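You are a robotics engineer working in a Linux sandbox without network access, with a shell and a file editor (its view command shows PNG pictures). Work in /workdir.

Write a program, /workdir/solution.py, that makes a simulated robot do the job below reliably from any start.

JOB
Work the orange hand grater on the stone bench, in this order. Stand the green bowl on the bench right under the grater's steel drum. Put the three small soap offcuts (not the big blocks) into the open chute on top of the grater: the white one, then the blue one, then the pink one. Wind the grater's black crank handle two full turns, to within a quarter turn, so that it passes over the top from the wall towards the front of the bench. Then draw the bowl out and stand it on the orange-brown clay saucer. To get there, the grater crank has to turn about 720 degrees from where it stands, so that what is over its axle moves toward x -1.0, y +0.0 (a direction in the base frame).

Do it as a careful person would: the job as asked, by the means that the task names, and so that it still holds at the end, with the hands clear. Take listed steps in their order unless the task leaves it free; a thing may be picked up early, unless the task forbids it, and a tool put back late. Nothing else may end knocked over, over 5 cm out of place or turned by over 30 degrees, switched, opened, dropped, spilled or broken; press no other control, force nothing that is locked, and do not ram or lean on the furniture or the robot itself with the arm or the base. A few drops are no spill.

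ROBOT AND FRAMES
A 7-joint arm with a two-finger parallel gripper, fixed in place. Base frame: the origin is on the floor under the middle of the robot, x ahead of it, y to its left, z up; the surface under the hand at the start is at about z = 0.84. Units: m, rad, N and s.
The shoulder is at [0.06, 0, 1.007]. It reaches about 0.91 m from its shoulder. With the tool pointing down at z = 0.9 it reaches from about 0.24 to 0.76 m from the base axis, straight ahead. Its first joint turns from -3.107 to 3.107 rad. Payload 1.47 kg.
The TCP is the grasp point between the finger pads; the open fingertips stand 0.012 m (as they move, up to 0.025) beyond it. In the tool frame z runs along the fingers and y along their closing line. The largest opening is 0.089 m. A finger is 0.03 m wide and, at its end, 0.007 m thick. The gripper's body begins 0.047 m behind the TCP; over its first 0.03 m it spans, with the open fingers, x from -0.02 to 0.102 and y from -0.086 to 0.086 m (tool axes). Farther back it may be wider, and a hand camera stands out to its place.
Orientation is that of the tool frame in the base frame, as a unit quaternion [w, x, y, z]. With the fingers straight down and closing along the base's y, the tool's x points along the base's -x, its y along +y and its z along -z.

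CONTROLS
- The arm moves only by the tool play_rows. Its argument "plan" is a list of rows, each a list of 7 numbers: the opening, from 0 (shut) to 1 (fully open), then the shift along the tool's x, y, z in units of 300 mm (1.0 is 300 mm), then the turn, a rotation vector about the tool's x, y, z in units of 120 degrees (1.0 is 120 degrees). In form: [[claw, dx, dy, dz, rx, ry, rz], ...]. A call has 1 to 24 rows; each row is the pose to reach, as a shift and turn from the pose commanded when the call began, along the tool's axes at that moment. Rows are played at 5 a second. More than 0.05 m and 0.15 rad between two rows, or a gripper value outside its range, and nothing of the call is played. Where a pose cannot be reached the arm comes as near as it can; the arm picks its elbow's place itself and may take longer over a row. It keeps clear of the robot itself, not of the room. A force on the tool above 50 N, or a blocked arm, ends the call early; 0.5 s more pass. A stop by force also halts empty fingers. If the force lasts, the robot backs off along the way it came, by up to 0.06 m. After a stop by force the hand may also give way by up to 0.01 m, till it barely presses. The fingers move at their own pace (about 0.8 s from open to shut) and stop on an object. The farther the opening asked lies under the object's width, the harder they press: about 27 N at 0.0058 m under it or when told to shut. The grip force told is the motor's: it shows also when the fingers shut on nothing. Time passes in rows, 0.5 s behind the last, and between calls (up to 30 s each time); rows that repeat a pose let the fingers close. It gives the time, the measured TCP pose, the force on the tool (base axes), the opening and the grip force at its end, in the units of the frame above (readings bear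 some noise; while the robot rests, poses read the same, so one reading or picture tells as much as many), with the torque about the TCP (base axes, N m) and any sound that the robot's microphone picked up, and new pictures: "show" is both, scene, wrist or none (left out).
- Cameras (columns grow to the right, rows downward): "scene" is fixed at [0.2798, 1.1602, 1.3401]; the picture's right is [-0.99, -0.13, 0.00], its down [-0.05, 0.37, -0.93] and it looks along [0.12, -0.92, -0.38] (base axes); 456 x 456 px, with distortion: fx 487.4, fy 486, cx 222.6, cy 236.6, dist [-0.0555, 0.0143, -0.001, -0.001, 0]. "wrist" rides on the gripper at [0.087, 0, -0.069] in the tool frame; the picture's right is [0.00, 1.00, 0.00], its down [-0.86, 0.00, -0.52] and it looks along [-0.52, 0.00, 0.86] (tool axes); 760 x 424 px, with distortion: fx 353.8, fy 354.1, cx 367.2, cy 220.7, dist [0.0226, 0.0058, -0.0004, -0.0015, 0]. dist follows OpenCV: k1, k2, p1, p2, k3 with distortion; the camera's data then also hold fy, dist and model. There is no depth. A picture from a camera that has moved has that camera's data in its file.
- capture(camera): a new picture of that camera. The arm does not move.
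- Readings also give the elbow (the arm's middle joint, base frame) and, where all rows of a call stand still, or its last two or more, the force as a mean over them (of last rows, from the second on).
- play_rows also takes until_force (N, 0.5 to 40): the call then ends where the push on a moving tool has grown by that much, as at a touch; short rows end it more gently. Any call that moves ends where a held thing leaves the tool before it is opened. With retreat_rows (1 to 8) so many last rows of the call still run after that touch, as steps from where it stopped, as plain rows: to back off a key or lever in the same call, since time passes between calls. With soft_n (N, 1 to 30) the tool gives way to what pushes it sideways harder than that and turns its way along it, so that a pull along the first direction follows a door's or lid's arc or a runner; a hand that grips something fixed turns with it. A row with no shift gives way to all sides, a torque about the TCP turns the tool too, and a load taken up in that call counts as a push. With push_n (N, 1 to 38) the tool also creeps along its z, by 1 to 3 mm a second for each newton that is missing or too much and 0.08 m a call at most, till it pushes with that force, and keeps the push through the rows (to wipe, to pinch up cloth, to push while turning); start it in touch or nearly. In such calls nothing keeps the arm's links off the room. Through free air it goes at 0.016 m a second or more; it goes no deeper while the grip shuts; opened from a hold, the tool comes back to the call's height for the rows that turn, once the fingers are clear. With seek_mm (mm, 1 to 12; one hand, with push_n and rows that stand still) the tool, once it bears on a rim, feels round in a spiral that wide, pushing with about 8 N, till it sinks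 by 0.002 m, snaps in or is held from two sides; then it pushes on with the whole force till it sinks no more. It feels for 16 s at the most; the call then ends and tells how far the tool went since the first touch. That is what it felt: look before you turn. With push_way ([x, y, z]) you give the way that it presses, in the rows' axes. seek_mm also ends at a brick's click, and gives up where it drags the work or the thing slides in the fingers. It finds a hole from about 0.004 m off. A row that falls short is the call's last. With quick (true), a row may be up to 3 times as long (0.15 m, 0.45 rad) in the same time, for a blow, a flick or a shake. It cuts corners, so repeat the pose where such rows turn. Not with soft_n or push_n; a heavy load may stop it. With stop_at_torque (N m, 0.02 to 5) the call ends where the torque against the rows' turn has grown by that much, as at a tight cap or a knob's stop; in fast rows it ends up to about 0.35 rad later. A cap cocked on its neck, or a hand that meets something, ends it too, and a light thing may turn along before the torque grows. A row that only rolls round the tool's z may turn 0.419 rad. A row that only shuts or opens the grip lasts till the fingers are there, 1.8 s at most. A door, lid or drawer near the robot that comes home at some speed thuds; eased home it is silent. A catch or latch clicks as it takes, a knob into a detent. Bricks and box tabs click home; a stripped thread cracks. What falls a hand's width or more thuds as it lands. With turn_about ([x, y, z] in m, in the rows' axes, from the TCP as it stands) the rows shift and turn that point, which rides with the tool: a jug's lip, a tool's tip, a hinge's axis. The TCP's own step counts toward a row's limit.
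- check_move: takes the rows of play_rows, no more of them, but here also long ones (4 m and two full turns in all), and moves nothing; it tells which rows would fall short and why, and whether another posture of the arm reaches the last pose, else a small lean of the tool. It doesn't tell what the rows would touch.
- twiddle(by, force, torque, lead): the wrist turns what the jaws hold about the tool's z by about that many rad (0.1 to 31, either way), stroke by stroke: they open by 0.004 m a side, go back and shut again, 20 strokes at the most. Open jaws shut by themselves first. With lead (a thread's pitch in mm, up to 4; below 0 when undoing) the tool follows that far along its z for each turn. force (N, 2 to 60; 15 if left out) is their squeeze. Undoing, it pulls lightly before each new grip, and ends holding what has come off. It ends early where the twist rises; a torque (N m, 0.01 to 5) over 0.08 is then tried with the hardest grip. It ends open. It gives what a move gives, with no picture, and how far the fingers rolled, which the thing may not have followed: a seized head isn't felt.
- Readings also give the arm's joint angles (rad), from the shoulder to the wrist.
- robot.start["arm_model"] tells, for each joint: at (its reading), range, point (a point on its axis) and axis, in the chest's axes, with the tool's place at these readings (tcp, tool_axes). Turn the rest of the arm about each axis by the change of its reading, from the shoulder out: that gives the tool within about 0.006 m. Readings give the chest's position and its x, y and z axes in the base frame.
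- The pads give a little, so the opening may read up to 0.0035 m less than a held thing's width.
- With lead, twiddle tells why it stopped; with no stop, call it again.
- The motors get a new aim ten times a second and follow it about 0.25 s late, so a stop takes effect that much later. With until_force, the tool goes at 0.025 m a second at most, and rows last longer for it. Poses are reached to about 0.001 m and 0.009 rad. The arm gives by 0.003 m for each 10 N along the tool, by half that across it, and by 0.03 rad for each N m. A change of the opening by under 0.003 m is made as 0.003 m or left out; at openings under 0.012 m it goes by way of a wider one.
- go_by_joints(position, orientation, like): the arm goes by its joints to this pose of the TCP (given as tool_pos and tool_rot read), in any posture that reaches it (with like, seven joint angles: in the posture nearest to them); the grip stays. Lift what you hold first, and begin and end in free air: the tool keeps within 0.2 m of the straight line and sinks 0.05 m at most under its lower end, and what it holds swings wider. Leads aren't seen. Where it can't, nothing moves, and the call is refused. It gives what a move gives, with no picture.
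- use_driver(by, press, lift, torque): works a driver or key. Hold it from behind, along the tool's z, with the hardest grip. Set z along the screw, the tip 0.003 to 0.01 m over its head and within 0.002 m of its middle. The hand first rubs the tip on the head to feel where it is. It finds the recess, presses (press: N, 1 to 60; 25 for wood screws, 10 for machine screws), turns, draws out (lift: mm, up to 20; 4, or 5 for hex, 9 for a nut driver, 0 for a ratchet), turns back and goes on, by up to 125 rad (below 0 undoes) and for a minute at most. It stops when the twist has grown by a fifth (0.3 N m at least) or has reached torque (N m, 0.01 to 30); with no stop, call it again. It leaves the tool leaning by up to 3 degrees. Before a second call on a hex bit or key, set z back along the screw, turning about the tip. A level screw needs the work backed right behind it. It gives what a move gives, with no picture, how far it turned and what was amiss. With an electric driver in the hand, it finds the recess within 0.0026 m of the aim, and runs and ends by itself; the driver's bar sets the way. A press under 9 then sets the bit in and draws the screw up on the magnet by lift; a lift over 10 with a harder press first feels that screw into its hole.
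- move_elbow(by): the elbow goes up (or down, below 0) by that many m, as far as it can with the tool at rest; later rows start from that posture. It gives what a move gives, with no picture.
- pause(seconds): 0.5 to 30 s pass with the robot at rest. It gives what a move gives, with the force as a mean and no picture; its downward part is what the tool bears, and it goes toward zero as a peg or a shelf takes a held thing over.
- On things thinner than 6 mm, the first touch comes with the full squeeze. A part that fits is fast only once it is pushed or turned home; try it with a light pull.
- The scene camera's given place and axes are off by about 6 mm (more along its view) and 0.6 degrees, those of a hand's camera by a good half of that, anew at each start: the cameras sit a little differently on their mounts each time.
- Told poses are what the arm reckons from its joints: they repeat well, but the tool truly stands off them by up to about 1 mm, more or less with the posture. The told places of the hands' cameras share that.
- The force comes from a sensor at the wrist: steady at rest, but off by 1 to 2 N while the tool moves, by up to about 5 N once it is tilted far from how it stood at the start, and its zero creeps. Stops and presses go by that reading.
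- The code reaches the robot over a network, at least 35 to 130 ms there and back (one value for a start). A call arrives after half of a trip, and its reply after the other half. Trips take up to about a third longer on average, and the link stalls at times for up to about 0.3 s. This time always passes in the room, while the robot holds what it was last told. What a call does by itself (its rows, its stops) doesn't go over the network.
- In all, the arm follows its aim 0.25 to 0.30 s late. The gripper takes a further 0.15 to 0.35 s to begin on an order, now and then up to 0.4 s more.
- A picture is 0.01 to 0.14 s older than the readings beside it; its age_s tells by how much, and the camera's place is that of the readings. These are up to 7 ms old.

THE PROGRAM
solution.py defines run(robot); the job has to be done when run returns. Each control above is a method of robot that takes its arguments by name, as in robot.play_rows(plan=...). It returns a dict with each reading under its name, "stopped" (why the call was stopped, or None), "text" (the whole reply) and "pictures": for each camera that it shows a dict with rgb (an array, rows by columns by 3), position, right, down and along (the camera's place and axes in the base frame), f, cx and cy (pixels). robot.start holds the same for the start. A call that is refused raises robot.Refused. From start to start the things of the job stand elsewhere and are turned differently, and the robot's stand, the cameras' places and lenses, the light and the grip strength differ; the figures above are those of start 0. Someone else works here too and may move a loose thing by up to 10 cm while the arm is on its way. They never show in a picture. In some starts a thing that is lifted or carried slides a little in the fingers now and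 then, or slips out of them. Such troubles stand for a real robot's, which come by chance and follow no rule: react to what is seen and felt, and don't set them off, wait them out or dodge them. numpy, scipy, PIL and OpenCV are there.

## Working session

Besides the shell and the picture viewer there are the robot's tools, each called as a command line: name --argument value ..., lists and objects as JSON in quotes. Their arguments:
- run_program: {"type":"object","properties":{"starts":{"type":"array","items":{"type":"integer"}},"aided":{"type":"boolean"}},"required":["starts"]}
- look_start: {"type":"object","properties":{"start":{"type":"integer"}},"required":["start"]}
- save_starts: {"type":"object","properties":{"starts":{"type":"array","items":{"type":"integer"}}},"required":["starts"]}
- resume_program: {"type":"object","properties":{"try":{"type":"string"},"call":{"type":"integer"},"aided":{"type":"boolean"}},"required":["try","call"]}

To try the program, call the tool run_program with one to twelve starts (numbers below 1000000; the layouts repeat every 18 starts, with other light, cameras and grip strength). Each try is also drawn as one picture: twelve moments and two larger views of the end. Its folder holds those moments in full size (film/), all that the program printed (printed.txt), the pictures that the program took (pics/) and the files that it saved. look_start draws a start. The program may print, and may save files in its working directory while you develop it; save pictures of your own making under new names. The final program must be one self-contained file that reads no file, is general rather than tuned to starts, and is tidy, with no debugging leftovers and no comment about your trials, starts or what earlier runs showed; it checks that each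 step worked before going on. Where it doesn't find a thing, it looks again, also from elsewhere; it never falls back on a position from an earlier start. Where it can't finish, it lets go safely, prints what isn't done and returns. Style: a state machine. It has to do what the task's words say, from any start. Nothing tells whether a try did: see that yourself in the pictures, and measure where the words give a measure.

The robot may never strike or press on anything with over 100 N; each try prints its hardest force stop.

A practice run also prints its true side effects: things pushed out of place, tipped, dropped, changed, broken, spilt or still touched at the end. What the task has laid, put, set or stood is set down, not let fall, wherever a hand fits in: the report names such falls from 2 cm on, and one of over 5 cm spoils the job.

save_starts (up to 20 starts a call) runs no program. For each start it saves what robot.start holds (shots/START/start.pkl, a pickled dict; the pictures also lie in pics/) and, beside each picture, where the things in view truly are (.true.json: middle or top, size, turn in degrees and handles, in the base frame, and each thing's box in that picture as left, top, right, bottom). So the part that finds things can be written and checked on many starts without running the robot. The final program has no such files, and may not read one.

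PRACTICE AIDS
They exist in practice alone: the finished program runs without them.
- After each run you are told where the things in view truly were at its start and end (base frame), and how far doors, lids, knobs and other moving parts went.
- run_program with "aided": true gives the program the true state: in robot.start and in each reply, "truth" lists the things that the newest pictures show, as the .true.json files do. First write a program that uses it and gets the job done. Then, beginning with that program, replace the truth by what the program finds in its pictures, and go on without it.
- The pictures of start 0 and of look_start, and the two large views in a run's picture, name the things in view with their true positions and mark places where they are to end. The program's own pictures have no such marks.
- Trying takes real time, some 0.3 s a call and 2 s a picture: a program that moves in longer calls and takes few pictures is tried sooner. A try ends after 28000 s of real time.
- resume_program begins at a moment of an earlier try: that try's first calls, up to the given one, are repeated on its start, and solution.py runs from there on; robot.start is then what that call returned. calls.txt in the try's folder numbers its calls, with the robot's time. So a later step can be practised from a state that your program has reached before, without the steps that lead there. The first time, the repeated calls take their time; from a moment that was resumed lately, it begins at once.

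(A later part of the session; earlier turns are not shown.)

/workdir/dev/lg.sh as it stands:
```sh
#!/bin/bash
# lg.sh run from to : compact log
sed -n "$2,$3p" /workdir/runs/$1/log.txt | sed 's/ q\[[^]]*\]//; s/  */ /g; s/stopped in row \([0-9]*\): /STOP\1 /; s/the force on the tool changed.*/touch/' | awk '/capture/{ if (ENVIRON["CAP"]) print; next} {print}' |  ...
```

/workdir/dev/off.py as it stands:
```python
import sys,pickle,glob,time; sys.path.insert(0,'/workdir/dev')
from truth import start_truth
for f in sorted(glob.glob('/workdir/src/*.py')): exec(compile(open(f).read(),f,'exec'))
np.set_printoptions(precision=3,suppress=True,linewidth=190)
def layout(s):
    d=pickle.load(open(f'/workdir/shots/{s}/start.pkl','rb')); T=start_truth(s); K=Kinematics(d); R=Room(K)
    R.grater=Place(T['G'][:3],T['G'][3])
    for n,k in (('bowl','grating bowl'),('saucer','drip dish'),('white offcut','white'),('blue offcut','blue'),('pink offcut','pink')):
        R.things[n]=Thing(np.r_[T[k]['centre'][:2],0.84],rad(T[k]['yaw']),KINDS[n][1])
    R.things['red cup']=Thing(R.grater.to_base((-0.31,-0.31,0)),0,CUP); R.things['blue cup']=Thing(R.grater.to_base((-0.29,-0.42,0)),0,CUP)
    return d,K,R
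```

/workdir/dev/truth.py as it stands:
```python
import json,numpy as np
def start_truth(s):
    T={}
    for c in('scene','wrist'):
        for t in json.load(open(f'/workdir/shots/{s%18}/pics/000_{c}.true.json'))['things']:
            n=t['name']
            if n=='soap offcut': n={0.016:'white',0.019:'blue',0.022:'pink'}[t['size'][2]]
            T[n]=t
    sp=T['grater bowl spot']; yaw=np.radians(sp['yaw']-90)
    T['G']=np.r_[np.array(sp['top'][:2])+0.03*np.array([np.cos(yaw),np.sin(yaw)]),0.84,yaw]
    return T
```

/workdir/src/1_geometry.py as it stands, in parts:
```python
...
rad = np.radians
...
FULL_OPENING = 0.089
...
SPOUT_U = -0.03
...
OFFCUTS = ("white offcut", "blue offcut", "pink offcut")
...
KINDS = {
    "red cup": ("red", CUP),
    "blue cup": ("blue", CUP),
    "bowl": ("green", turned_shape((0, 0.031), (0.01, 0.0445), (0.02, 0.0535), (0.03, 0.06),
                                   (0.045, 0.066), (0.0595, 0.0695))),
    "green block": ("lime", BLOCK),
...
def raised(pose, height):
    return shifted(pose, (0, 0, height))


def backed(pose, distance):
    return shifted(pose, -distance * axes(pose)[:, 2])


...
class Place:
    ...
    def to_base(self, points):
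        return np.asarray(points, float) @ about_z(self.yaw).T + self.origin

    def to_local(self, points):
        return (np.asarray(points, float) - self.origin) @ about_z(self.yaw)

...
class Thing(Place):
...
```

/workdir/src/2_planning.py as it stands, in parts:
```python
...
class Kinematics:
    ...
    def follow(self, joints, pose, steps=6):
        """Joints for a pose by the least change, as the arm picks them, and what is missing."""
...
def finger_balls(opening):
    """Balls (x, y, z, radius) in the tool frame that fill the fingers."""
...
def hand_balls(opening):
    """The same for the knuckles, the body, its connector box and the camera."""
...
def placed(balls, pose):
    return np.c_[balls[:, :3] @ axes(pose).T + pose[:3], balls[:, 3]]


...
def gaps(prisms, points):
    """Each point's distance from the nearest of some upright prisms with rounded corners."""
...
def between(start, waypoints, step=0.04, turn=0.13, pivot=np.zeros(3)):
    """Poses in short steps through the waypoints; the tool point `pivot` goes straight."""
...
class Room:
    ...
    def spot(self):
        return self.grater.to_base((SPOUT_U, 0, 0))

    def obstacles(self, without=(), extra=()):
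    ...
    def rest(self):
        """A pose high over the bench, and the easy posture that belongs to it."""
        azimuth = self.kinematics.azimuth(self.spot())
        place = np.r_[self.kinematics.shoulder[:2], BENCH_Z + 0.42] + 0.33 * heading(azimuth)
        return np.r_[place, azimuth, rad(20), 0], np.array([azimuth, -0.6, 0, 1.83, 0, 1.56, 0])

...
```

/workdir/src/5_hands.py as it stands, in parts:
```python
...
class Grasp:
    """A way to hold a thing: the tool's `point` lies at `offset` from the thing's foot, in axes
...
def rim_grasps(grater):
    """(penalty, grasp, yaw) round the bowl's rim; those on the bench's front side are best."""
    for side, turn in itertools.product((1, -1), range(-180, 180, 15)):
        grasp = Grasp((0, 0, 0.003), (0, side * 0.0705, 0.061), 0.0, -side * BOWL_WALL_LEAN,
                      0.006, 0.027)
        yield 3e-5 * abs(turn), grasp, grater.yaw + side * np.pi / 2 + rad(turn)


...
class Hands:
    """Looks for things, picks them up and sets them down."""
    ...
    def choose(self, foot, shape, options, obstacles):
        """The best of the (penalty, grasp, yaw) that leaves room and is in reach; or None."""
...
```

run_program --starts '[2,3,4,5,9,11]' --aided true

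```text
start 2: the program ran to its end; ended at 499 s after 263 calls; force stops 0; side effects: none; picture: runs/013_start2/film.png
truly, at the start (base frame, m): grating bowl middle [0.307, 0.161, 0.87], turned -11.0 degrees; grater bowl spot top [0.596, 0.17, 0.84], turned 90.0 degrees; soap offcut middle [0.433, 0.489, 0.848], turned 19.0 degrees; grater chute top [0.626, 0.17, 1.089], turned 90.0 degrees; soap offcut middle [0.342, -0.031, 0.849], turned 101.0 degrees; soap offcut middle [0.463, -0.094, 0.851], turned -102.0 degrees; grater crank middle [0.63, 0.162, 1.04], turned to -0.0 degrees (shut 0.0, open 360.0); drip dish middle [0.329, 0.359, 0.847], turned -54.0 degrees
truly, at the end (base frame, m): grating bowl middle [0.326, 0.36, 0.874], turned 8.0 degrees; grater bowl spot top [0.596, 0.17, 0.84], turned 90.0 degrees; soap offcut middle [0.615, 0.136, 1.096], turned 0.0 degrees; soap offcut middle [0.615, 0.17, 1.097], turned -180.0 degrees; grater crank middle [0.63, 0.162, 1.04], turned to 720.0 degrees (shut 0.0, open 360.0); drip dish middle [0.329, 0.359, 0.847], turned -54.0 degrees; doser gate lever middle [0.609, -0.115, 1.092], turned to -0.0 degrees (shut 0.0, open 60.0)
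truly, parts that move: grater crank turns from 0 (shut) to 360 (open) degrees: -0 at the start, -0 to 720 on the way, 720 at the end; doser gate lever turns from 0 (shut) to 60 (open) degrees: -0 at the start, -0 to -0 on the way, -0 at the end; doser lever turns from 0 (shut) to 46 (open) degrees: -0 at the start, -0 to -0 on the way, -0 at the end; soap press lever turns from 0 (shut) to 82 (open) degrees: -0 at the start, -0 to -0 on the way, -0 at the end; melter valve turns from 0 (shut) to 90 (open) degrees: 0 at the start, 0 to 0 on the way, 0 at the end; right soap bench drawer slides from 0 (shut) to 321 (open) mm: 0 at the start, 0 to 0 on the way, 0 at the end
The job is done.

start 3: the program ran to its end; ended at 461 s after 225 calls; force stops 0; side effects: none; picture: runs/013_start3/film.png
truly, at the start (base frame, m): grating bowl middle [0.441, 0.101, 0.87], turned 134.0 degrees; grater bowl spot top [0.506, -0.266, 0.84], turned 45.0 degrees; soap offcut middle [0.6, 0.07, 0.848], turned 150.0 degrees; grater chute top [0.527, -0.287, 1.089], turned 45.0 degrees; soap offcut middle [0.288, -0.226, 0.849], turned -64.0 degrees; soap offcut middle [0.378, -0.002, 0.851], turned 142.0 degrees; grater crank middle [0.525, -0.296, 1.04], turned to -0.0 degrees (shut 0.0, open 360.0); drip dish middle [0.669, 0.201, 0.847], turned -151.0 degrees
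truly, at the end (base frame, m): grating bowl middle [0.669, 0.201, 0.874], turned 126.0 degrees; grater bowl spot top [0.506, -0.266, 0.84], turned 45.0 degrees; soap offcut middle [0.496, -0.304, 1.096], turned -45.0 degrees; soap offcut middle [0.52, -0.28, 1.098], turned 135.0 degrees; grater crank middle [0.525, -0.296, 1.04], turned to 724.8 degrees (shut 0.0, open 360.0); drip dish middle [0.669, 0.201, 0.847], turned -151.0 degrees; doser gate lever middle [0.314, -0.476, 1.092], turned to -0.0 degrees (shut 0.0, open 60.0)
truly, parts that move: grater crank turns from 0 (shut) to 360 (open) degrees: -0 at the start, -0 to 724.8 on the way, 724.8 at the end; doser gate lever turns from 0 (shut) to 60 (open) degrees: -0 at the start, -0 to -0 on the way, -0 at the end; doser lever turns from 0 (shut) to 46 (open) degrees: -0 at the start, -0 to -0 on the way, -0 at the end; soap press lever turns from 0 (shut) to 82 (open) degrees: -0 at the start, -0 to -0 on the way, -0 at the end; melter valve turns from 0 (shut) to 90 (open) degrees: 0 at the start, 0 to 0 on the way, 0 at the end; right soap bench drawer slides from 0 (shut) to 321 (open) mm: 0 at the start, 0 to 0 on the way, 0 at the end; middle soap bench drawer slides from 0 (shut) to 321 (open) mm: 0 at the start, 0 to 0 on the way, 0 at the end
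The job is done.

start 4: the program ran to its end; ended at 584 s after 288 calls; force stops 0; side effects: none; picture: runs/013_start4/film.png
truly, at the start (base frame, m): grating bowl middle [0.418, -0.3, 0.87], turned -16.0 degrees; grater bowl spot top [0.27, -0.596, 0.84], turned 0.0 degrees; soap offcut middle [0.372, -0.549, 0.848], turned -53.0 degrees; grater chute top [0.27, -0.626, 1.089], turned 0.0 degrees; soap offcut middle [0.218, -0.411, 0.849], turned 174.0 degrees; soap offcut middle [-0.005, -0.466, 0.851], turned 153.0 degrees; grater crank middle [0.262, -0.63, 1.04], turned to -0.0 degrees (shut 0.0, open 360.0); drip dish middle [0.659, -0.309, 0.847], turned -153.0 degrees; doser gate lever middle [-0.015, -0.609, 1.092], turned to -0.0 degrees (shut 0.0, open 60.0)
truly, at the end (base frame, m): grating bowl middle [0.267, -0.599, 0.87], turned -15.0 degrees; soap offcut middle [0.235, -0.615, 1.096], turned 90.0 degrees; soap offcut middle [0.27, -0.615, 1.098], turned 90.0 degrees; grater crank middle [0.262, -0.63, 1.04], turned to 720.1 degrees (shut 0.0, open 360.0); drip dish middle [0.659, -0.309, 0.847], turned -153.0 degrees
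truly, parts that move: grater crank turns from 0 (shut) to 360 (open) degrees: -0 at the start, -0 to 720.1 on the way, 720.1 at the end; doser gate lever turns from 0 (shut) to 60 (open) degrees: -0 at the start, -0 to -0 on the way, -0 at the end; doser lever turns from 0 (shut) to 46 (open) degrees: -0 at the start, -0 to -0 on the way, -0 at the end; soap press lever turns from 0 (shut) to 82 (open) degrees: -0 at the start, -0 to -0 on the way, -0 at the end; melter valve turns from 0 (shut) to 90 (open) degrees: 0 at the start, 0 to 0 on the way, 0 at the end; right soap bench drawer slides from 0 (shut) to 321 (open) mm: 0 at the start, 0 to 0 on the way, 0 at the end
feed: stopped in row 4: the held thing left the tool; the commanded pose is now the measured one
serve: the hand doesn't fit round the bowl
serve: the hand doesn't fit round the bowl
serve: the hand doesn't fit round the bowl
serve: the hand doesn't fit round the bowl
serve: the hand doesn't fit round the bowl
serve: the hand doesn't fit round the bowl
serve: the hand doesn't fit round the bowl
serve: the hand doesn't fit round the bowl
serve: the hand doesn't fit round the bowl
serve: the hand doesn't fit round the bowl
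serve: the hand doesn't fit round the bowl
serve: the hand doesn't fit round the bowl
serve: the hand doesn't fit round the bowl
serve: the hand doesn't fit round the bowl
serve: the hand doesn't fit round the bowl
serve: the hand doesn't fit round the bowl
serve: the hand doesn't fit round the bowl
serve: the hand doesn't fit round the bowl
serve: the hand doesn't fit round the bowl
serve: the hand doesn't fit round the bowl
Not done: the bowl onto the saucer

start 5: the program ran to its end; ended at 523 s after 262 calls; force stops 0; side effects: none; picture: runs/013_start5/film.png
truly, at the start (base frame, m): grating bowl middle [0.439, -0.067, 0.87], turned 24.0 degrees; grater bowl spot top [0.577, -0.337, 0.84], turned 45.0 degrees; soap offcut middle [0.514, -0.262, 0.848], turned 74.0 degrees; grater chute top [0.598, -0.358, 1.089], turned 45.0 degrees; soap offcut middle [0.207, -0.269, 0.849], turned 160.0 degrees; soap offcut middle [0.359, -0.344, 0.851], turned -3.0 degrees; grater crank middle [0.596, -0.367, 1.04], turned to -0.0 degrees (shut 0.0, open 360.0); drip dish middle [0.632, 0.093, 0.847], turned 130.0 degrees; doser gate lever middle [0.384, -0.547, 1.092], turned to -0.0 degrees (shut 0.0, open 60.0); powder pot middle [0.16, -0.358, 0.88], turned 45.0 degrees
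truly, at the end (base frame, m): grating bowl middle [0.632, 0.094, 0.874], turned 22.0 degrees; grater bowl spot top [0.577, -0.337, 0.84], turned 45.0 degrees; soap offcut middle [0.566, -0.375, 1.096], turned 135.0 degrees; soap offcut middle [0.59, -0.351, 1.097], turned -45.0 degrees; grater crank middle [0.596, -0.367, 1.04], turned to 719.6 degrees (shut 0.0, open 360.0); drip dish middle [0.632, 0.093, 0.847], turned 130.0 degrees; doser gate lever middle [0.384, -0.547, 1.092], turned to -0.0 degrees (shut 0.0, open 60.0)
truly, parts that move: grater crank turns from 0 (shut) to 360 (open) degrees: -0 at the start, -0.1 to 719.6 on the way, 719.6 at the end; doser gate lever turns from 0 (shut) to 60 (open) degrees: -0 at the start, -0 to -0 on the way, -0 at the end; doser lever turns from 0 (shut) to 46 (open) degrees: -0 at the start, -0 to -0 on the way, -0 at the end; soap press lever turns from 0 (shut) to 82 (open) degrees: -0 at the start, -0 to -0 on the way, -0 at the end; melter valve turns from 0 (shut) to 90 (open) degrees: 0 at the start, 0 to 0 on the way, 0 at the end; right soap bench drawer slides from 0 (shut) to 321 (open) mm: 0 at the start, 0 to 0 on the way, 0 at the end; middle soap bench drawer slides from 0 (shut) to 321 (open) mm: 0 at the start, 0 to 0 on the way, 0 at the end
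find_grater: the arm fell short
find_grater: the arm fell short
wind: the arm fell short
The job is done.

start 9: the program ran to its end; ended at 196 s after 83 calls; force stops 0; side effects: none; picture: runs/013_start9/film.png
truly, at the start (base frame, m): grating bowl middle [0.54, 0.098, 0.87], turned 138.0 degrees; grater bowl spot top [0.577, -0.266, 0.84], turned 45.0 degrees; soap offcut middle [0.654, -0.005, 0.848], turned -82.0 degrees; grater chute top [0.598, -0.287, 1.089], turned 45.0 degrees; soap offcut middle [0.297, -0.088, 0.849], turned 68.0 degrees; soap offcut middle [0.65, -0.265, 0.851], turned -103.0 degrees; grater crank middle [0.596, -0.296, 1.04], turned to -0.0 degrees (shut 0.0, open 360.0); drip dish middle [0.722, 0.235, 0.847], turned -125.0 degrees; doser gate lever middle [0.384, -0.476, 1.092], turned to -0.0 degrees (shut 0.0, open 60.0)
truly, at the end (base frame, m): grating bowl middle [0.54, 0.098, 0.87], turned 138.0 degrees; grater bowl spot top [0.577, -0.266, 0.84], turned 45.0 degrees; soap offcut middle [0.654, -0.005, 0.848], turned -82.0 degrees; soap offcut middle [0.297, -0.088, 0.849], turned 68.0 degrees; soap offcut middle [0.65, -0.265, 0.851], turned -103.0 degrees; grater crank middle [0.596, -0.296, 1.04], turned to -0.0 degrees (shut 0.0, open 360.0); drip dish middle [0.722, 0.235, 0.847], turned -125.0 degrees
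truly, parts that move: grater crank turns from 0 (shut) to 360 (open) degrees: -0 at the start, -0 to -0 on the way, -0 at the end; doser gate lever turns from 0 (shut) to 60 (open) degrees: -0 at the start, -0 to -0 on the way, -0 at the end; doser lever turns from 0 (shut) to 46 (open) degrees: -0 at the start, -0 to -0 on the way, -0 at the end; soap press lever turns from 0 (shut) to 82 (open) degrees: -0 at the start, -0 to -0 on the way, -0 at the end; melter valve turns from 0 (shut) to 90 (open) degrees: 0 at the start, 0 to 0 on the way, 0 at the end; right soap bench drawer slides from 0 (shut) to 321 (open) mm: 0 at the start, 0 to 0 on the way, 0 at the end
make_room: the hand doesn't fit round the pink offcut
make_room: the hand doesn't fit round the pink offcut
make_room: the hand doesn't fit round the pink offcut
make_room: the hand doesn't fit round the pink offcut
make_room: the hand doesn't fit round the pink offcut
make_room: the hand doesn't fit round the pink offcut
make_room: the hand doesn't fit round the pink offcut
make_room: the hand doesn't fit round the pink offcut
make_room: the hand doesn't fit round the pink offcut
make_room: the hand doesn't fit round the pink offcut
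make_room: the hand doesn't fit round the pink offcut
make_room: the hand doesn't fit round the pink offcut
make_room: the hand doesn't fit round the pink offcut
make_room: the hand doesn't fit round the pink offcut
make_room: the hand doesn't fit round the pink offcut
make_room: the hand doesn't fit round the pink offcut
make_room: the hand doesn't fit round the pink offcut
make_room: the hand doesn't fit round the pink offcut
make_room: the hand doesn't fit round the pink offcut
make_room: the hand doesn't fit round the pink offcut
Not done: the bowl under the drum; the white offcut into the chute; the blue offcut into the chute; the pink offcut into the chute; two turns of the crank; the bowl onto the saucer

start 11: the program ran to its end; ended at 575 s after 293 calls; force stops 0; side effects: none; picture: runs/013_start11/film.png
truly, at the start (base frame, m): grating bowl middle [0.387, 0.189, 0.87], turned -175.0 degrees; grater bowl spot top [0.646, 0.17, 0.84], turned 90.0 degrees; soap offcut middle [0.512, 0.289, 0.848], turned -141.0 degrees; soap offcut middle [0.333, 0.044, 0.849], turned 123.0 degrees; soap offcut middle [0.637, -0.115, 0.851], turned -130.0 degrees; grater crank middle [0.68, 0.162, 1.04], turned to -0.0 degrees (shut 0.0, open 360.0); drip dish middle [0.358, 0.47, 0.847], turned -175.0 degrees; doser gate lever middle [0.659, -0.115, 1.092], turned to -0.0 degrees (shut 0.0, open 60.0); powder pot middle [0.366, -0.14, 0.88], turned 90.0 degrees
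truly, at the end (base frame, m): grating bowl middle [0.356, 0.471, 0.874], turned -174.0 degrees; grater bowl spot top [0.646, 0.17, 0.84], turned 90.0 degrees; soap offcut middle [0.665, 0.135, 1.096], turned -180.0 degrees; soap offcut middle [0.665, 0.169, 1.097], turned -180.0 degrees; grater crank middle [0.68, 0.162, 1.04], turned to 718.8 degrees (shut 0.0, open 360.0); drip dish middle [0.358, 0.47, 0.847], turned -175.0 degrees; doser gate lever middle [0.659, -0.115, 1.092], turned to -0.0 degrees (shut 0.0, open 60.0); powder pot middle [0.366, -0.14, 0.88], turned 90.0 degrees
truly, parts that move: grater crank turns from 0 (shut) to 360 (open) degrees: -0 at the start, -0 to 718.8 on the way, 718.8 at the end; doser gate lever turns from 0 (shut) to 60 (open) degrees: -0 at the start, -0 to -0 on the way, -0 at the end; doser lever turns from 0 (shut) to 46 (open) degrees: -0 at the start, -0 to -0 on the way, -0 at the end; soap press lever turns from 0 (shut) to 82 (open) degrees: -0 at the start, -0 to -0 on the way, -0 at the end; melter valve turns from 0 (shut) to 90 (open) degrees: 0 at the start, 0 to 0 on the way, 0 at the end; right soap bench drawer slides from 0 (shut) to 321 (open) mm: 0 at the start, 0 to 0 on the way, 0 at the end; clay filter tap turns from 0 (shut) to 90 (open) degrees: 0 at the start, 0 to 0 on the way, 0 at the end; middle soap bench drawer slides from 0 (shut) to 321 (open) mm: 0 at the start, 0 to 0 on the way, 0 at the end
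feed: the fingers didn't close on the white offcut as they should
feed: stopped in row 15: the held thing left the tool; the commanded pose is now the measured one
The job is done.
```

```bash
cd /workdir && ls runs | tail -8; grep -n "^==\|^!!" runs/013_start4/log.txt | grep -v "travel\|choose" | head -90 | tr '\n' ';' | cut -c1-2500; echo; dev/lg.sh 013_start5 1 30
```

```text
012_start21
012_start3
013_start11
013_start2
013_start3
013_start4
013_start5
013_start9
1:== find_grater;8:== inspect_grater;17:== read_crank;30:== survey;31:== survey;32:== rest;50:== make_room;57:== place_bowl;58:== pick_bowl;59:== pick bowl;60:== rest;84:== set_down;90:== bowl_is_placed 0.01;94:== feed;95:== pick white offcut;96:== rest;116:== drop_in_chute 0.017;125:== settle;126:== look_in_chute white offcut;131:== push_to_wall 1 0.008621621621621677;138:== feed;139:== pick blue offcut;140:== rest;157:== drop_in_chute -0.017;161:!! drop_in_chute Trouble('stopped in row 4: the held thing left the tool; the commanded pose is now the measured one');162:!! feed Trouble('stopped in row 4: the held thing left the tool; the commanded pose is now the measured one');163:== get_clear;167:== feed;168:== look_in_chute blue offcut;177:== pick blue offcut;178:== rest;196:== drop_in_chute -0.017;205:== settle;206:== look_in_chute blue offcut;211:== push_to_wall -1 0.008111111111111072;218:== feed;219:== pick pink offcut;220:== rest;237:== drop_in_chute 0.0;246:== settle;247:== look_in_chute pink offcut;252:== check_bowl;253:== rest;258:== bowl_is_placed 0.012;261:== wind;262:== rest;264:== look_at_crank;269:== read_crank;356:== wind;357:== rest;360:== look_at_crank;366:== read_crank;368:== serve;369:== pick_bowl;370:== pick bowl;371:== rest;376:== rest;377:!! pick OutOfReach("the hand doesn't fit round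 the bowl");378:!! pick_bowl OutOfReach("the hand doesn't fit round the bowl");379:!! serve OutOfReach("the hand doesn't fit round the bowl");380:== get_clear;382:== serve;383:== pick_bowl;384:== pick bowl;385:== rest;390:== rest;391:!! pick OutOfReach("the hand doesn't fit round the bowl");392:!! pick_bowl OutOfReach("the hand doesn't fit round the bowl");393:!! serve OutOfReach("the hand doesn't fit round the bowl");394:== get_clear;396:== serve;397:== pick_bowl;398:== pick bowl;399:== rest;404:== rest;405:!! pick OutOfReach("the hand doesn't fit round the bowl");406:!! pick_bowl OutOfReach("the hand doesn't fit round the bowl");407:!! serve OutOfReach("the hand doesn't fit round the bowl");408:== get_clear;410:== serve;411:== pick_bowl;412:== pick bowl;413:== rest;418:== rest;419:!! pick OutOfReach("the hand doesn't fit round the bowl");420:!! pick_bowl OutOfReach("the hand doesn't fit round the bowl");421:!! serve OutOfReach("the hand doesn't fit round the bowl");422:== get_clear;424:== serve;425:== pick_bowl;

== find_grater
#3 t6 n20 [ 0.313 -0.226 1.317 -1.426 0.852 -0.002] w0.0888 F[ 0.7 -0.2 -1. ] 
#4 t7 n10 [ 0.314 -0.225 1.317 -1.416 0.854 0.001] w0.0888 F[ 0.7 -0.4 -0.6] 
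!! find_grater Trouble('the arm fell short')
== get_clear
#5 t11 n17 [ 0.304 -0.165 1.37 -1.418 0.854 0.002] w0.0888 F[ 0.6 -0.3 -0.4] 12.0 
== find_grater
#8 t12 n10 [ 0.306 -0.166 1.369 -1.391 0.864 -0.005] w0.0888 F[ 0.5 -0.4 -0.9] 
!! find_grater Trouble('the arm fell short')
== get_clear
#9 t16 n16 [ 0.295 -0.106 1.421 -1.393 0.865 -0.003] w0.0888 F[ 0.9 -0.4 -0.7] 12.0 
== find_grater
#12 t20 n10 [ 0.379 -0.206 1.324 -0.572 1.281 -0.001] w0.0888 F[-0.6 0.5 -2.4] 
 grater err [7.095 0.053 0.024] 0.27 0.796875
== inspect_grater
#14 t23 n3 [-0.199 -0. 0.469 -0. 69. 0. ] w0.0888 F[-0.1 0.3 -2.2] 
#16 t25 n9 [-0.063 -0.075 0.414 51. 53. 0. ] w0.0888 F[-1. 0.6 -1.6] 
#18 t28 n9 [-0.056 -0.001 0.394 -0. 39. -0. ] w0.0888 F[-0.3 0.4 -1.3] 
#20 t30 n8 [ -0.081 0.069 0.409 -40. 56. -0. ] w0.0888 F[ 0.9 -0.1 -0.9] 
```

View /workdir/runs/013_start2/film.png

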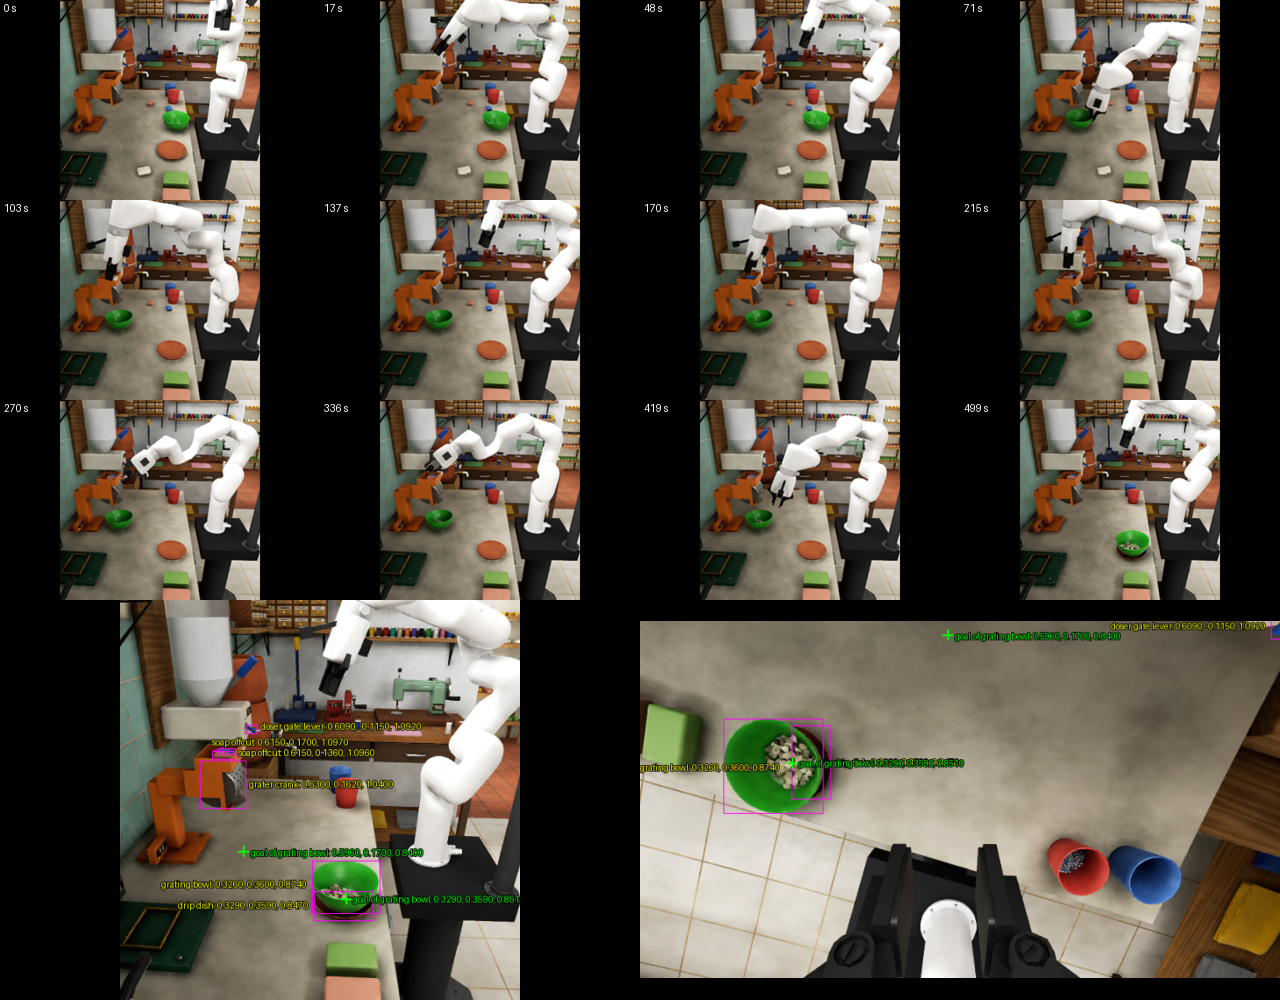

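```bash
cd /workdir && sed -n 356,378p runs/013_start4/log.txt | cut -c1-220; echo ------; sed -n 1,14p runs/013_start5/log.txt | cut -c1-220; grep -n "fell short" runs/013_start5/log.txt
```

```text
== wind
== rest
#221 t451 n20 [ -0.218  -0.103   0.367 -13.      9.     15.   ] w0.0380 F[-0.1  1.2 -0.4] q[-1.44 -0.3   0.01  1.74  0.2   1.47  0.37]   
#222 t453 n8 [-0.319 -0.099  0.421 19.    20.     0.   ] w0.0380 F[ 0.   0.9 -0.5] q[-1.34 -0.6   0.05  1.83  0.05  1.57 -0.05]   
== look_at_crank
#223 t455 n6 [-0.082 -0.099  0.402  0.    43.    -0.   ] w0.0380 F[ 0.   0.2 -0.7] q[-1.48 -0.21  0.14  1.8  -0.17  0.81  0.29]   
#224 t457 n2 [-0.082 -0.099  0.403  0.    43.     0.   ] w0.0887 F[ 0.   0.4 -0.7] q[-1.48 -0.21  0.14  1.8  -0.17  0.81  0.3 ]   
#225 capture wrist bowl[-0.029 -0.003  0.03 ]t0 white[-0.013  0.035  0.254]t9 blue[-0.014 -0.035  0.256]t9 pink[-0.013  0.     0.258]t9 saucer[-0.316  0.392  0.007]t0 crank 720.1
#226 t459 n5 [-0.151 -0.126  0.371 10.    63.     0.   ] w0.0887 F[-0.6  1.3 -1.1] q[-1.34 -0.59 -0.06  2.46 -0.07  0.17  0.04]   
#227 capture wrist bowl[-0.029 -0.003  0.03 ]t0 white[-0.013  0.035  0.254]t9 blue[-0.014 -0.035  0.256]t9 pink[-0.013  0.     0.258]t9 saucer[-0.316  0.392  0.007]t0 crank 720.1
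== read_crank
   crank 720.0
== serve
== pick_bowl
== pick bowl
== rest
#228 t462 n8 [-0.316 -0.099  0.42  19.    20.     0.   ] w0.0885 F[ 0.   0.7 -0.4] q[-1.47 -0.6   0.12  1.83  0.11  1.57 -0.12]   
#229 capture wrist bowl[-0.029 -0.003  0.03 ]t0 white[-0.013  0.035  0.254]t9 blue[-0.014 -0.035  0.256]t9 pink[-0.013  0.     0.258]t9 saucer[-0.316  0.392  0.007]t0 crank 720.1
   see saucer [-0.314  0.379  0.   ] yaw 88 s0.80 h0.013 err 13.6
== choose
== rest
!! pick OutOfReach("the hand doesn't fit round the bowl")
!! pick_bowl OutOfReach("the hand doesn't fit round the bowl")
------
== find_grater
#1 capture scene bowl[ 0.439 -0.067  0.87 ]t0 white[ 0.514 -0.262  0.848]t0 blue[ 0.207 -0.269  0.849]t0 pink[ 0.359 -0.344  0.851]t0 saucer[0.632 0.093 0.847]t0 crank -0.0
#2 capture wrist bowl[ 0.439 -0.067  0.87 ]t0 white[ 0.514 -0.262  0.848]t0 blue[ 0.207 -0.269  0.849]t0 pink[ 0.359 -0.344  0.851]t0 saucer[0.632 0.093 0.847]t0 crank -0.0
#3 t6 n20 [ 0.313 -0.226  1.317 -1.426  0.852 -0.002] w0.0888 F[ 0.7 -0.2 -1. ] q[-0.77 -0.72  0.26  1.95 -0.48  1.34  0.87]   
#4 t7 n10 [ 0.314 -0.225  1.317 -1.416  0.854  0.001] w0.0888 F[ 0.7 -0.4 -0.6] q[-0.76 -0.73  0.25  1.95 -0.48  1.34  0.87]   
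!! find_grater Trouble('the arm fell short')
== get_clear
#5 t11 n17 [ 0.304 -0.165  1.37  -1.418  0.854  0.002] w0.0888 F[ 0.6 -0.3 -0.4] q[-0.78 -0.71  0.35  1.72 -0.45  1.56  0.85] 12.0  
== find_grater
#6 capture scene bowl[ 0.439 -0.067  0.87 ]t0 white[ 0.514 -0.262  0.848]t0 blue[ 0.207 -0.269  0.849]t0 pink[ 0.359 -0.344  0.851]t0 saucer[0.632 0.093 0.847]t0 crank -0.0
#7 capture wrist bowl[ 0.439 -0.067  0.87 ]t0 white[ 0.514 -0.262  0.848]t0 blue[ 0.207 -0.269  0.849]t0 pink[ 0.359 -0.344  0.851]t0 saucer[0.632 0.093 0.847]t0 crank -0.0
#8 t12 n10 [ 0.306 -0.166  1.369 -1.391  0.864 -0.005] w0.0888 F[ 0.5 -0.4 -0.9] q[-0.76 -0.72  0.34  1.74 -0.45  1.53  0.84]   
!! find_grater Trouble('the arm fell short')
== get_clear
6:!! find_grater Trouble('the arm fell short')
13:!! find_grater Trouble('the arm fell short')
310:!! wind Trouble('the arm fell short')
```

```bash
cd /workdir && dev/lg.sh 013_start4 140 200; echo; grep -n "^!!" runs/013_start11/log.txt | cut -c1-150
```

```text
== rest
#62 t140 n10 [-0.317 -0.099 0.42 19. 20. 0. ] w0.0885 F[-0.1 0.3 -0.5] 
 see saucer [-0.313 0.38 0. ] yaw -89 s0.81 h0.013 err 12.2
 see pink offcut [-0.159 -0.275 0. ] yaw 62 s1.00 h0.022 err 6.1
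 see blue offcut [-0.213 -0.053 0. ] yaw 84 s1.00 h0.019 err 5.2
== choose
 visit [-0.213 -0.049 0.027 84. 0. 0. ] open 0.058 door [-0.213 -0.049 0.052] 0.1s
#64 t143 n2 [-0.318 -0.099 0.42 19. 20. 0. ] w0.0575 F[ 0. 0.2 -0.6] 
== travel
#65 t146 n12 [-0.214 -0.049 0.117 84. -0. 0. ] w0.0575 F[0.1 0.2 0.2] 
 see blue offcut [-0.217 -0.049 0. ] yaw 84 s1.00 h0.019 err 1.4
#67 t148 n2 [-0.216 -0.045 0.072 84. 0. -0. ] w0.0575 F[-0.2 0.4 0.1] 
#68 t151 n12 [-0.216 -0.045 0.027 84. 0. -0. ] w0.0575 F[ 0.2 0. -0.1] 6.0 
#69 t153 n2 [-0.216 -0.045 0.027 84. 0. -0. ] w0.0340 F[ 0.1 0.3 -0.1] 
#70 t154 n3 [-0.216 -0.046 0.053 84. -0. -0. ] w0.0340 F[ 0.2 0.3 -0.6] 
== drop_in_chute -0.017
== travel
#71 t156 n24 [-0.216 -0.046 0.142 84. 0. -0. ] w0.0000 F[ 0.3 0.4 -0.6] STOP4 the held thing left the tool; the commanded pose is 
!! travel Trouble('STOP4 the held thing left the tool; the commanded pose is now the measured one')
!! drop_in_chute Trouble('STOP4 the held thing left the tool; the commanded pose is now the measured one')
!! feed Trouble('STOP4 the held thing left the tool; the commanded pose is now the measured one')
== get_clear
#72 t157 n2 [-0.216 -0.046 0.142 84. 0. -0. ] w0.0000 F[ 0.1 0.4 -0.1] 
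#73 t159 n2 [-0.216 -0.046 0.142 84. 0. -0. ] w0.0575 F[ 0. 0.3 -0.1] 
#74 t163 n16 [-0.217 -0.046 0.222 84. 0. -0. ] w0.0575 F[-0.2 0.1 -0.2] 12.0 
== feed
== look_in_chute blue offcut
#75 t167 n20 [-0.039 0. 0.334 0. 31. 0. ] w0.0575 F[ 0.3 0.2 -0.5] 
#76 t169 n2 [-0.039 0. 0.334 0. 31. 0. ] w0.0885 F[ 0.2 0.1 -0.6] 
#78 t170 n2 [-0.057 0.001 0.334 -0. 43. -0. ] w0.0885 F[ 0. 0.2 -0.7] 
#80 t172 n4 [-0.078 -0.029 0.362 20. 51. 0. ] w0.0885 F[-0.3 0.5 -1.1] 
 v None
== pick blue offcut
== rest
#82 t174 n7 [-0.318 -0.099 0.421 19. 20. -0. ] w0.0885 F[ 0.2 0.2 -0.5] 
#83 go_by_joints {'position': [0.16911925828506236, -0.31123697190815014, 1.26], 'orientation': [0.1004563023185936, 0.8032869901792887, -0.5697160010054603, 0.1416411696
 see saucer [-0.314 0.379 0. ] yaw -89 s0.80 h0.013 err 13.2
 see pink offcut [-0.16 -0.275 0. ] yaw 63 s1.00 h0.022 err 5.7
 see blue offcut [-0.214 -0.053 0. ] yaw 85 s1.00 h0.019 err 5.4
== choose
 visit [-0.214 -0.049 0.027 85. 0. 0. ] open 0.058 door [-0.214 -0.049 0.052] 0.1s
#85 t178 n2 [-0.318 -0.098 0.42 18. 20. -0. ] w0.0575 F[ 0.2 0.7 -0.5] 
== travel
#86 t181 n12 [-0.213 -0.049 0.118 84. 0. 0. ] w0.0575 F[ 0.2 0.6 -0.2] 
 see blue offcut [-0.219 -0.049 0. ] yaw 85 s1.00 h0.019 err 0.6
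#88 t183 n2 [-0.218 -0.045 0.073 85. -0. -0. ] w0.0575 F[ 0.6 0.1 -0.3] 
#89 t186 n12 [-0.219 -0.046 0.027 85. 0. 0. ] w0.0575 F[0.3 0.5 0. ] 6.0 
#90 t188 n2 [-0.219 -0.046 0.027 85. 0. 0. ] w0.0340 F[0.2 0.5 0. ] 
#91 t189 n3 [-0.218 -0.045 0.052 85. -0. -0. ] w0.0340 F[ 0.1 0.1 -0.4] 
== drop_in_chute -0.017
== travel
#92 t196 n24 [-0.09 -0.1 0.33 34. 15. 0. ] w0.0340 F[ 0.5 0.7 -1.2] 
#93 t198 n9 [-0.007 -0.13 0.329 -0. 25. -0. ] w0.0340 F[ 0.4 0.4 -0.9] 
#94 t200 n6 [-0.009 -0.016 0.329 -0. 25. -0. ] w0.0340 F[ 0.5 0.3 -0.7] 

142:!! pick Trouble("the fingers didn't close on the white offcut as they should")
143:!! feed Trouble("the fingers didn't close on the white offcut as they should")
220:!! travel Trouble('stopped in row 15: the held thing left the tool; the commanded pose is now the measured one')
221:!! drop_in_chute Trouble('stopped in row 15: the held thing left the tool; the commanded pose is now the measured one')
222:!! feed Trouble('stopped in row 15: the held thing left the tool; the commanded pose is now the measured one')
```

```bash
cd /workdir && ls runs/013_start5; head -14 runs/013_start5/calls.txt | cut -c1-400; sed -n 296,318p runs/013_start5/log.txt | cut -c1-200
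```

```text
calls.txt
film
film.png
log.txt
pics
printed.txt
solution.py
1 0.1 s capture
2 0.3 s capture
3 6.0 s play_rows
4 6.8 s play_rows
5 10.8 s play_rows
6 10.9 s capture
7 11.0 s capture
8 12.5 s play_rows
9 16.4 s play_rows
10 16.5 s capture
11 16.6 s capture
12 20.3 s play_rows
13 20.4 s capture
14 22.7 s play_rows
#161 t322 n2 [ -0.083  -0.118   0.206 -90.    -20.     54.   ] w0.0379 F[-0.9  0.5 -2.2] q[-1.08 -0.18  0.26  2.3   1.42  0.4   0.18]   
#162 t324 n5 [ -0.08   -0.114   0.201 -90.    -20.     17.   ] w0.0379 F[-0.4  0.4 -1.2] q[-1.18  0.06  0.3   1.86  0.43  1.01  1.23]   
#163 t325 n2 [ -0.079  -0.114   0.201 -90.    -20.     17.   ] w0.0265 F[ 1.7 -1.9 -1.3] q[-1.18  0.06  0.3   1.86  0.43  1.01  1.23]   
#164 t328 n6 [ -0.067  -0.114   0.157 -89.    -19.     53.   ] w0.0265 F[1.6 1.2 1. ] q[-1.08 -0.04  0.29  2.26  1.6   0.36 -0.03] 40  
#165 t330 n2 [ -0.067  -0.114   0.157 -89.    -19.     53.   ] w0.0379 F[-0.8  0.2 -2.2] q[-1.08 -0.04  0.29  2.26  1.59  0.36 -0.02]   
#166 t332 n6 [ -0.067  -0.119   0.154 -91.    -21.     17.   ] w0.0379 F[-0.6  0.1 -1.4] q[-1.1   0.13  0.22  1.91  0.46  0.89  1.17]   
#167 t333 n2 [ -0.067  -0.119   0.155 -91.    -21.     17.   ] w0.0265 F[-0.8 -0.1 -1.2] q[-1.1   0.13  0.22  1.91  0.46  0.89  1.17]   
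#168 t336 n6 [ -0.031  -0.118   0.125 -90.    -20.     53.   ] w0.0267 F[-5.1  1.3 -2.3] q[-1.13  0.14  0.36  2.13  1.68  0.31 -0.15] 40  
#169 t338 n2 [ -0.03   -0.119   0.125 -90.    -20.     53.   ] w0.0384 F[-0.5  0.6 -2.4] q[-1.13  0.14  0.36  2.13  1.67  0.31 -0.15]   
#170 t339 n5 [ -0.026  -0.113   0.125 -90.    -21.     17.   ] w0.0392 F[-3.3  3.8 -6.4] q[-1.01  0.29  0.15  1.78  0.45  0.86  1.18]   
#171 t341 n2 [ -0.027  -0.113   0.121 -90.    -21.     16.   ] w0.0265 F[-6.   5.5 -3.5] q[-1.01  0.3   0.15  1.79  0.45  0.86  1.18]   
#172 t343 n6 [  0.023  -0.113   0.12  -90.    -21.     53.   ] w0.0260 F[  0.6   4.3 -15.6] q[-1.21  0.33  0.48  1.94  1.54  0.24 -0.07] 40  
#173 t345 n2 [  0.023  -0.113   0.12  -90.    -21.     53.   ] w0.0379 F[-0.6  0.7 -2.3] q[-1.21  0.33  0.48  1.94  1.54  0.24 -0.07]   
#174 t347 n5 [  0.025  -0.131   0.14  -90.    -19.     17.   ] w0.0379 F[-1.1  0.9 -1. ] q[-0.96  0.45  0.09  1.51  0.4   0.95  1.22]   
!! wind Trouble('the arm fell short')
== get_clear
#175 t351 n17 [  0.025  -0.129   0.219 -90.    -19.     17.   ] w0.0379 F[ 1.4  2.  -2.7] q[-0.96  0.43  0.06  1.33  0.37  1.15  1.3 ] 12.0  
== wind
== rest
#176 t356 n20 [-0.28  -0.068  0.4    3.    17.     2.   ] w0.0379 F[-0.8  0.1 -1. ] q[-0.82 -0.51  0.13  1.8   0.08  1.56  0.05]   
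#177 t357 n2 [-0.31  -0.061  0.42  12.    20.    -0.   ] w0.0377 F[-0.2 -0.3 -1.3] q[-0.76 -0.61  0.1   1.83  0.09  1.57 -0.08]   
== look_at_crank
#178 t359 n6 [-0.083 -0.1    0.404  0.    43.    -0.   ] w0.0379 F[-0.1 -0.4 -1.9] q[-0.84 -0.24  0.1   1.83 -0.02  0.8   0.07]   
```

```bash
cd /workdir && cat > dev/t_serve.py <<'EOF'
exec(open('/workdir/dev/off.py').read())
class FakeArm: pass
def hands_for(s):
    d,K,R=layout(s)
    h=Hands.__new__(Hands); h.room=R; h.arm=FakeArm(); h.arm.kinematics=K
    pose,j=R.rest(); h.arm.pose=pose; h.arm.joints=K.follow(j,pose,20)[0]; h.arm.opening=FULL_OPENING; h.arm.width=FULL_OPENING
    h.name=h.shape=h.grasp=None
    return h
def loc(R,p): return np.r_[R.grater.to_local(p[:3]),np.degrees([p[3]-R.grater.yaw,p[4],p[5]]).round()]
if __name__=='__main__':
  for s in range(18):
    h=hands_for(s); R=h.room
    for n in OFFCUTS: del R.things[n]
    out=[]
    for du,dv in ((0,0),(0.001,-0.003),(0.006,0),(0.01,0),(-0.006,0),(0.004,0.008),(0.004,-0.008)):
        R.things['bowl']=b=Thing(R.grater.to_base((SPOUT_U+du,dv,0)),0,KINDS['bowl'][1])
        v=h.choose(b.origin,b.shape,list(rim_grasps(R.grater)),R.obstacles(['bowl']))
        out.append(None if v is None else tuple(loc(R,v.pose)[[3,5]].astype(int).tolist()))
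    print(s,out)
EOF
python dev/t_serve.py; sed -n 57,93p runs/013_start4/log.txt | grep -v "see\|capture" | cut -c1-200
```

```text
0 [(90, -19), (90, -19), None, None, (90, -19), None, None]
1 [(90, -19), (90, -19), None, None, (90, -19), None, None]
2 [(90, -19), (90, -19), None, None, (90, -19), None, None]
3 [(90, -19), (90, -19), None, None, (90, -19), None, None]
4 [(90, -19), (90, -19), None, None, (90, -19), None, None]
5 [(-90, 19), (90, -19), None, None, (90, -19), None, None]
6 [(90, -19), (90, -19), None, None, (90, -19), None, None]
7 [(90, -19), (-90, 19), None, None, (90, -19), None, None]
8 [(90, -19), (90, -19), None, None, (90, -19), None, None]
9 [(-90, 19), (-90, 19), None, None, (90, -19), None, None]
10 [(90, -19), (90, -19), None, None, (-90, 19), None, None]
11 [(90, -19), (90, -19), None, None, (90, -19), None, None]
12 [(90, -19), (90, -19), None, None, (90, -19), None, None]
13 [(90, -19), (90, -19), None, None, (90, -19), None, None]
14 [(90, -19), (90, -19), None, None, (90, -19), None, None]
15 [(90, -19), (90, -19), None, None, (90, -19), None, None]
16 [(90, -19), (90, -19), None, None, (90, -19), None, None]
17 [(90, -19), (90, -19), None, None, (90, -19), None, None]
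== place_bowl
== pick_bowl
== pick bowl
== rest
#21 t47 n7 [-0.319 -0.098  0.421 19.    20.    -0.   ] w0.0887 F[ 0.1  0.6 -0.7] q[-1.44 -0.61  0.11  1.83  0.1   1.57 -0.09]   
== choose
   visit [ -0.397   0.145   0.064  90.      0.    -19.   ] open 0.027 door [-0.397  0.145  0.089] 0.3s
#23 t50 n2 [-0.319 -0.098  0.42  19.    20.    -0.   ] w0.0272 F[ 0.4  0.  -0.5] q[-1.44 -0.61  0.11  1.83  0.1   1.57 -0.09]   
== travel
#24 t54 n15 [ -0.428   0.145   0.148  90.     -0.    -19.   ] w0.0272 F[0.6 0.  0. ] q[-1.09 -0.43  0.65  2.38 -0.04  0.96 -0.45]   
#26 t57 n2 [ -0.414   0.154   0.107  90.      0.    -19.   ] w0.0272 F[ 0.3 -0.3 -0.4] q[-1.13 -0.32  0.7   2.42 -0.12  0.83 -0.38]   
#27 t60 n12 [ -0.399   0.154   0.064  90.      0.    -19.   ] w0.0272 F[ 0.4  0.1 -0.4] q[-1.19 -0.2   0.73  2.46 -0.25  0.69 -0.29] 6.0  
#28 t61 n2 [ -0.399   0.154   0.064  90.      0.    -19.   ] w0.0065 F[ 0.3  0.1 -0.3] q[-1.19 -0.2   0.73  2.46 -0.25  0.69 -0.29]   
#29 t63 n3 [ -0.4     0.155   0.089  90.      0.    -19.   ] w0.0065 F[ 0.3  0.1 -1.1] q[-1.2  -0.26  0.73  2.43 -0.18  0.76 -0.36]   
== choose
   visit [ -0.101   0.      0.064  90.      0.    -19.   ] open 0.027 door [-0.161  0.     0.089] 0.1s
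== travel
#30 t66 n12 [ -0.161   0.      0.088  90.     -0.    -19.   ] w0.0065 F[ 0.6 -0.1 -0.8] q[-1.4   0.01  0.28  2.25 -0.26  0.6  -0.93]   
== set_down
#31 t69 n12 [ -0.101  -0.      0.08   90.      0.    -19.   ] w0.0065 F[ 0.4  0.1 -1.1] q[-1.48  0.19  0.32  2.06 -0.32  0.61 -0.94] 6.0  
#32 t71 n14 [ -0.101  -0.      0.064  90.      0.    -19.   ] w0.0065 F[0.2 0.3 0.2] q[-1.46  0.22  0.31  2.08 -0.35  0.57 -0.91] 3.0 stopped in row 10: the force on the tool changed by as much as was
#33 t73 n2 [ -0.101  -0.001   0.064  90.      0.    -19.   ] w0.0267 F[ 0.3  0.  -0.5] q[-1.47  0.22  0.31  2.08 -0.35  0.57 -0.91]   
#34 t74 n3 [ -0.112   0.      0.092  90.      0.    -19.   ] w0.0267 F[ 0.6  0.  -0.5] q[-1.47  0.14  0.32  2.08 -0.3   0.63 -0.95]   
#35 t76 n2 [ -0.13   -0.      0.149  90.      0.    -19.   ] w0.0267 F[ 0.5 -0.2 -0.4] q[-1.46  0.02  0.32  2.06 -0.2   0.77 -1.01]   
== bowl_is_placed 0.01
```

```bash
cd /workdir && cat > /tmp/t1.py <<'EOF'
exec(open('/workdir/dev/t_serve.py').read().split("if __name__")[0])
h=hands_for(4); R=h.room
for n in OFFCUTS: del R.things[n]
ob=R.obstacles(['bowl'])
for lean in (19,23,27):
  for turn in (0,15,30,45,60,90,-30,-60):
    g=Grasp((0,0,0.003),(0,0.0705,0.061),0.0,-rad(lean),0.006,0.027)
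    pose=g.pose(R.spot(),R.grater.yaw+np.pi/2+rad(turn))
    out=[]
    for op in (0.027,0.006):
        b=np.vstack([finger_balls(op),hand_balls(op)])
        for ps in ([pose],between(backed(pose,0.09),[pose],0.01),[raised(pose,0.015)]):
            gp=np.min([gaps(ob,placed(b,p)[:,:3])-b[:,3] for p in ps],axis=0); i=gp.argmin()
            out.append(f'{1000*gp[i]:.0f}')
        if op==0.027: w=b[i]
    print(lean,turn,out,w)
EOF
python /tmp/t1.py; ls runs/013_start4/film runs/013_start2/film
```

```text
19 0 ['7', '6', '2', '15', '13', '9'] [ 0.     0.058 -0.051  0.011]
19 15 ['6', '4', '1', '14', '12', '7'] [ 0.     0.058 -0.051  0.011]
19 30 ['4', '1', '-2', '10', '8', '4'] [ 0.     0.058 -0.051  0.011]
19 45 ['1', '-5', '-8', '4', '3', '-2'] [ 0.     0.058 -0.051  0.011]
19 60 ['-6', '-6', '-10', '-6', '-6', '-10'] [-0.009  0.034 -0.08   0.02 ]
19 90 ['-18', '-21', '-21', '-18', '-21', '-21'] [-0.014  0.034 -0.105  0.02 ]
19 -30 ['4', '1', '-2', '9', '8', '4'] [ 0.     0.058 -0.051  0.011]
19 -60 ['-14', '-15', '-17', '-14', '-15', '-17'] [ 0.011  0.043 -0.058  0.012]
23 0 ['9', '9', '7', '18', '18', '13'] [ 0.     0.058 -0.051  0.011]
23 15 ['8', '8', '6', '17', '16', '12'] [ 0.     0.058 -0.051  0.011]
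23 30 ['5', '5', '2', '13', '12', '7'] [ 0.     0.058 -0.051  0.011]
23 45 ['1', '-1', '-4', '9', '6', '1'] [ 0.     0.058 -0.051  0.011]
23 60 ['1', '-2', '-5', '1', '-1', '-5'] [-0.009  0.034 -0.08   0.02 ]
23 90 ['-11', '-19', '-19', '-11', '-15', '-19'] [-0.014  0.034 -0.105  0.02 ]
23 -30 ['5', '5', '2', '11', '11', '7'] [ 0.     0.058 -0.051  0.011]
23 -60 ['-8', '-12', '-14', '-8', '-12', '-14'] [ 0.011  0.043 -0.058  0.012]
27 0 ['13', '13', '12', '21', '21', '18'] [ 0.     0.058 -0.051  0.011]
27 15 ['12', '12', '11', '20', '20', '16'] [ 0.     0.058 -0.051  0.011]
27 30 ['8', '8', '7', '15', '15', '11'] [ 0.     0.058 -0.051  0.011]
27 45 ['3', '3', '1', '11', '11', '6'] [ 0.     0.058 -0.051  0.011]
27 60 ['3', '2', '-1', '6', '3', '-1'] [-0.011  0.043 -0.058  0.012]
27 90 ['-6', '-13', '-12', '-6', '-8', '-11'] [ 0.     0.058 -0.051  0.011]
27 -30 ['8', '8', '7', '15', '15', '11'] [ 0.     0.058 -0.051  0.011]
27 -60 ['-9', '-9', '-12', '-9', '-9', '-12'] [ 0.011  0.043 -0.058  0.012]
runs/013_start2/film:
00_0s.png
01_17s.png
02_48s.png
03_71s.png
04_103s.png
05_137s.png
06_170s.png
07_215s.png
08_270s.png
09_336s.png
10_419s.png
11_499s.png

runs/013_start4/film:
00_0s.png
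01_18s.png
02_50s.png
03_81s.png
04_117s.png
05_151s.png
06_188s.png
07_236s.png
08_294s.png
09_385s.png
10_480s.png
11_584s.png
```

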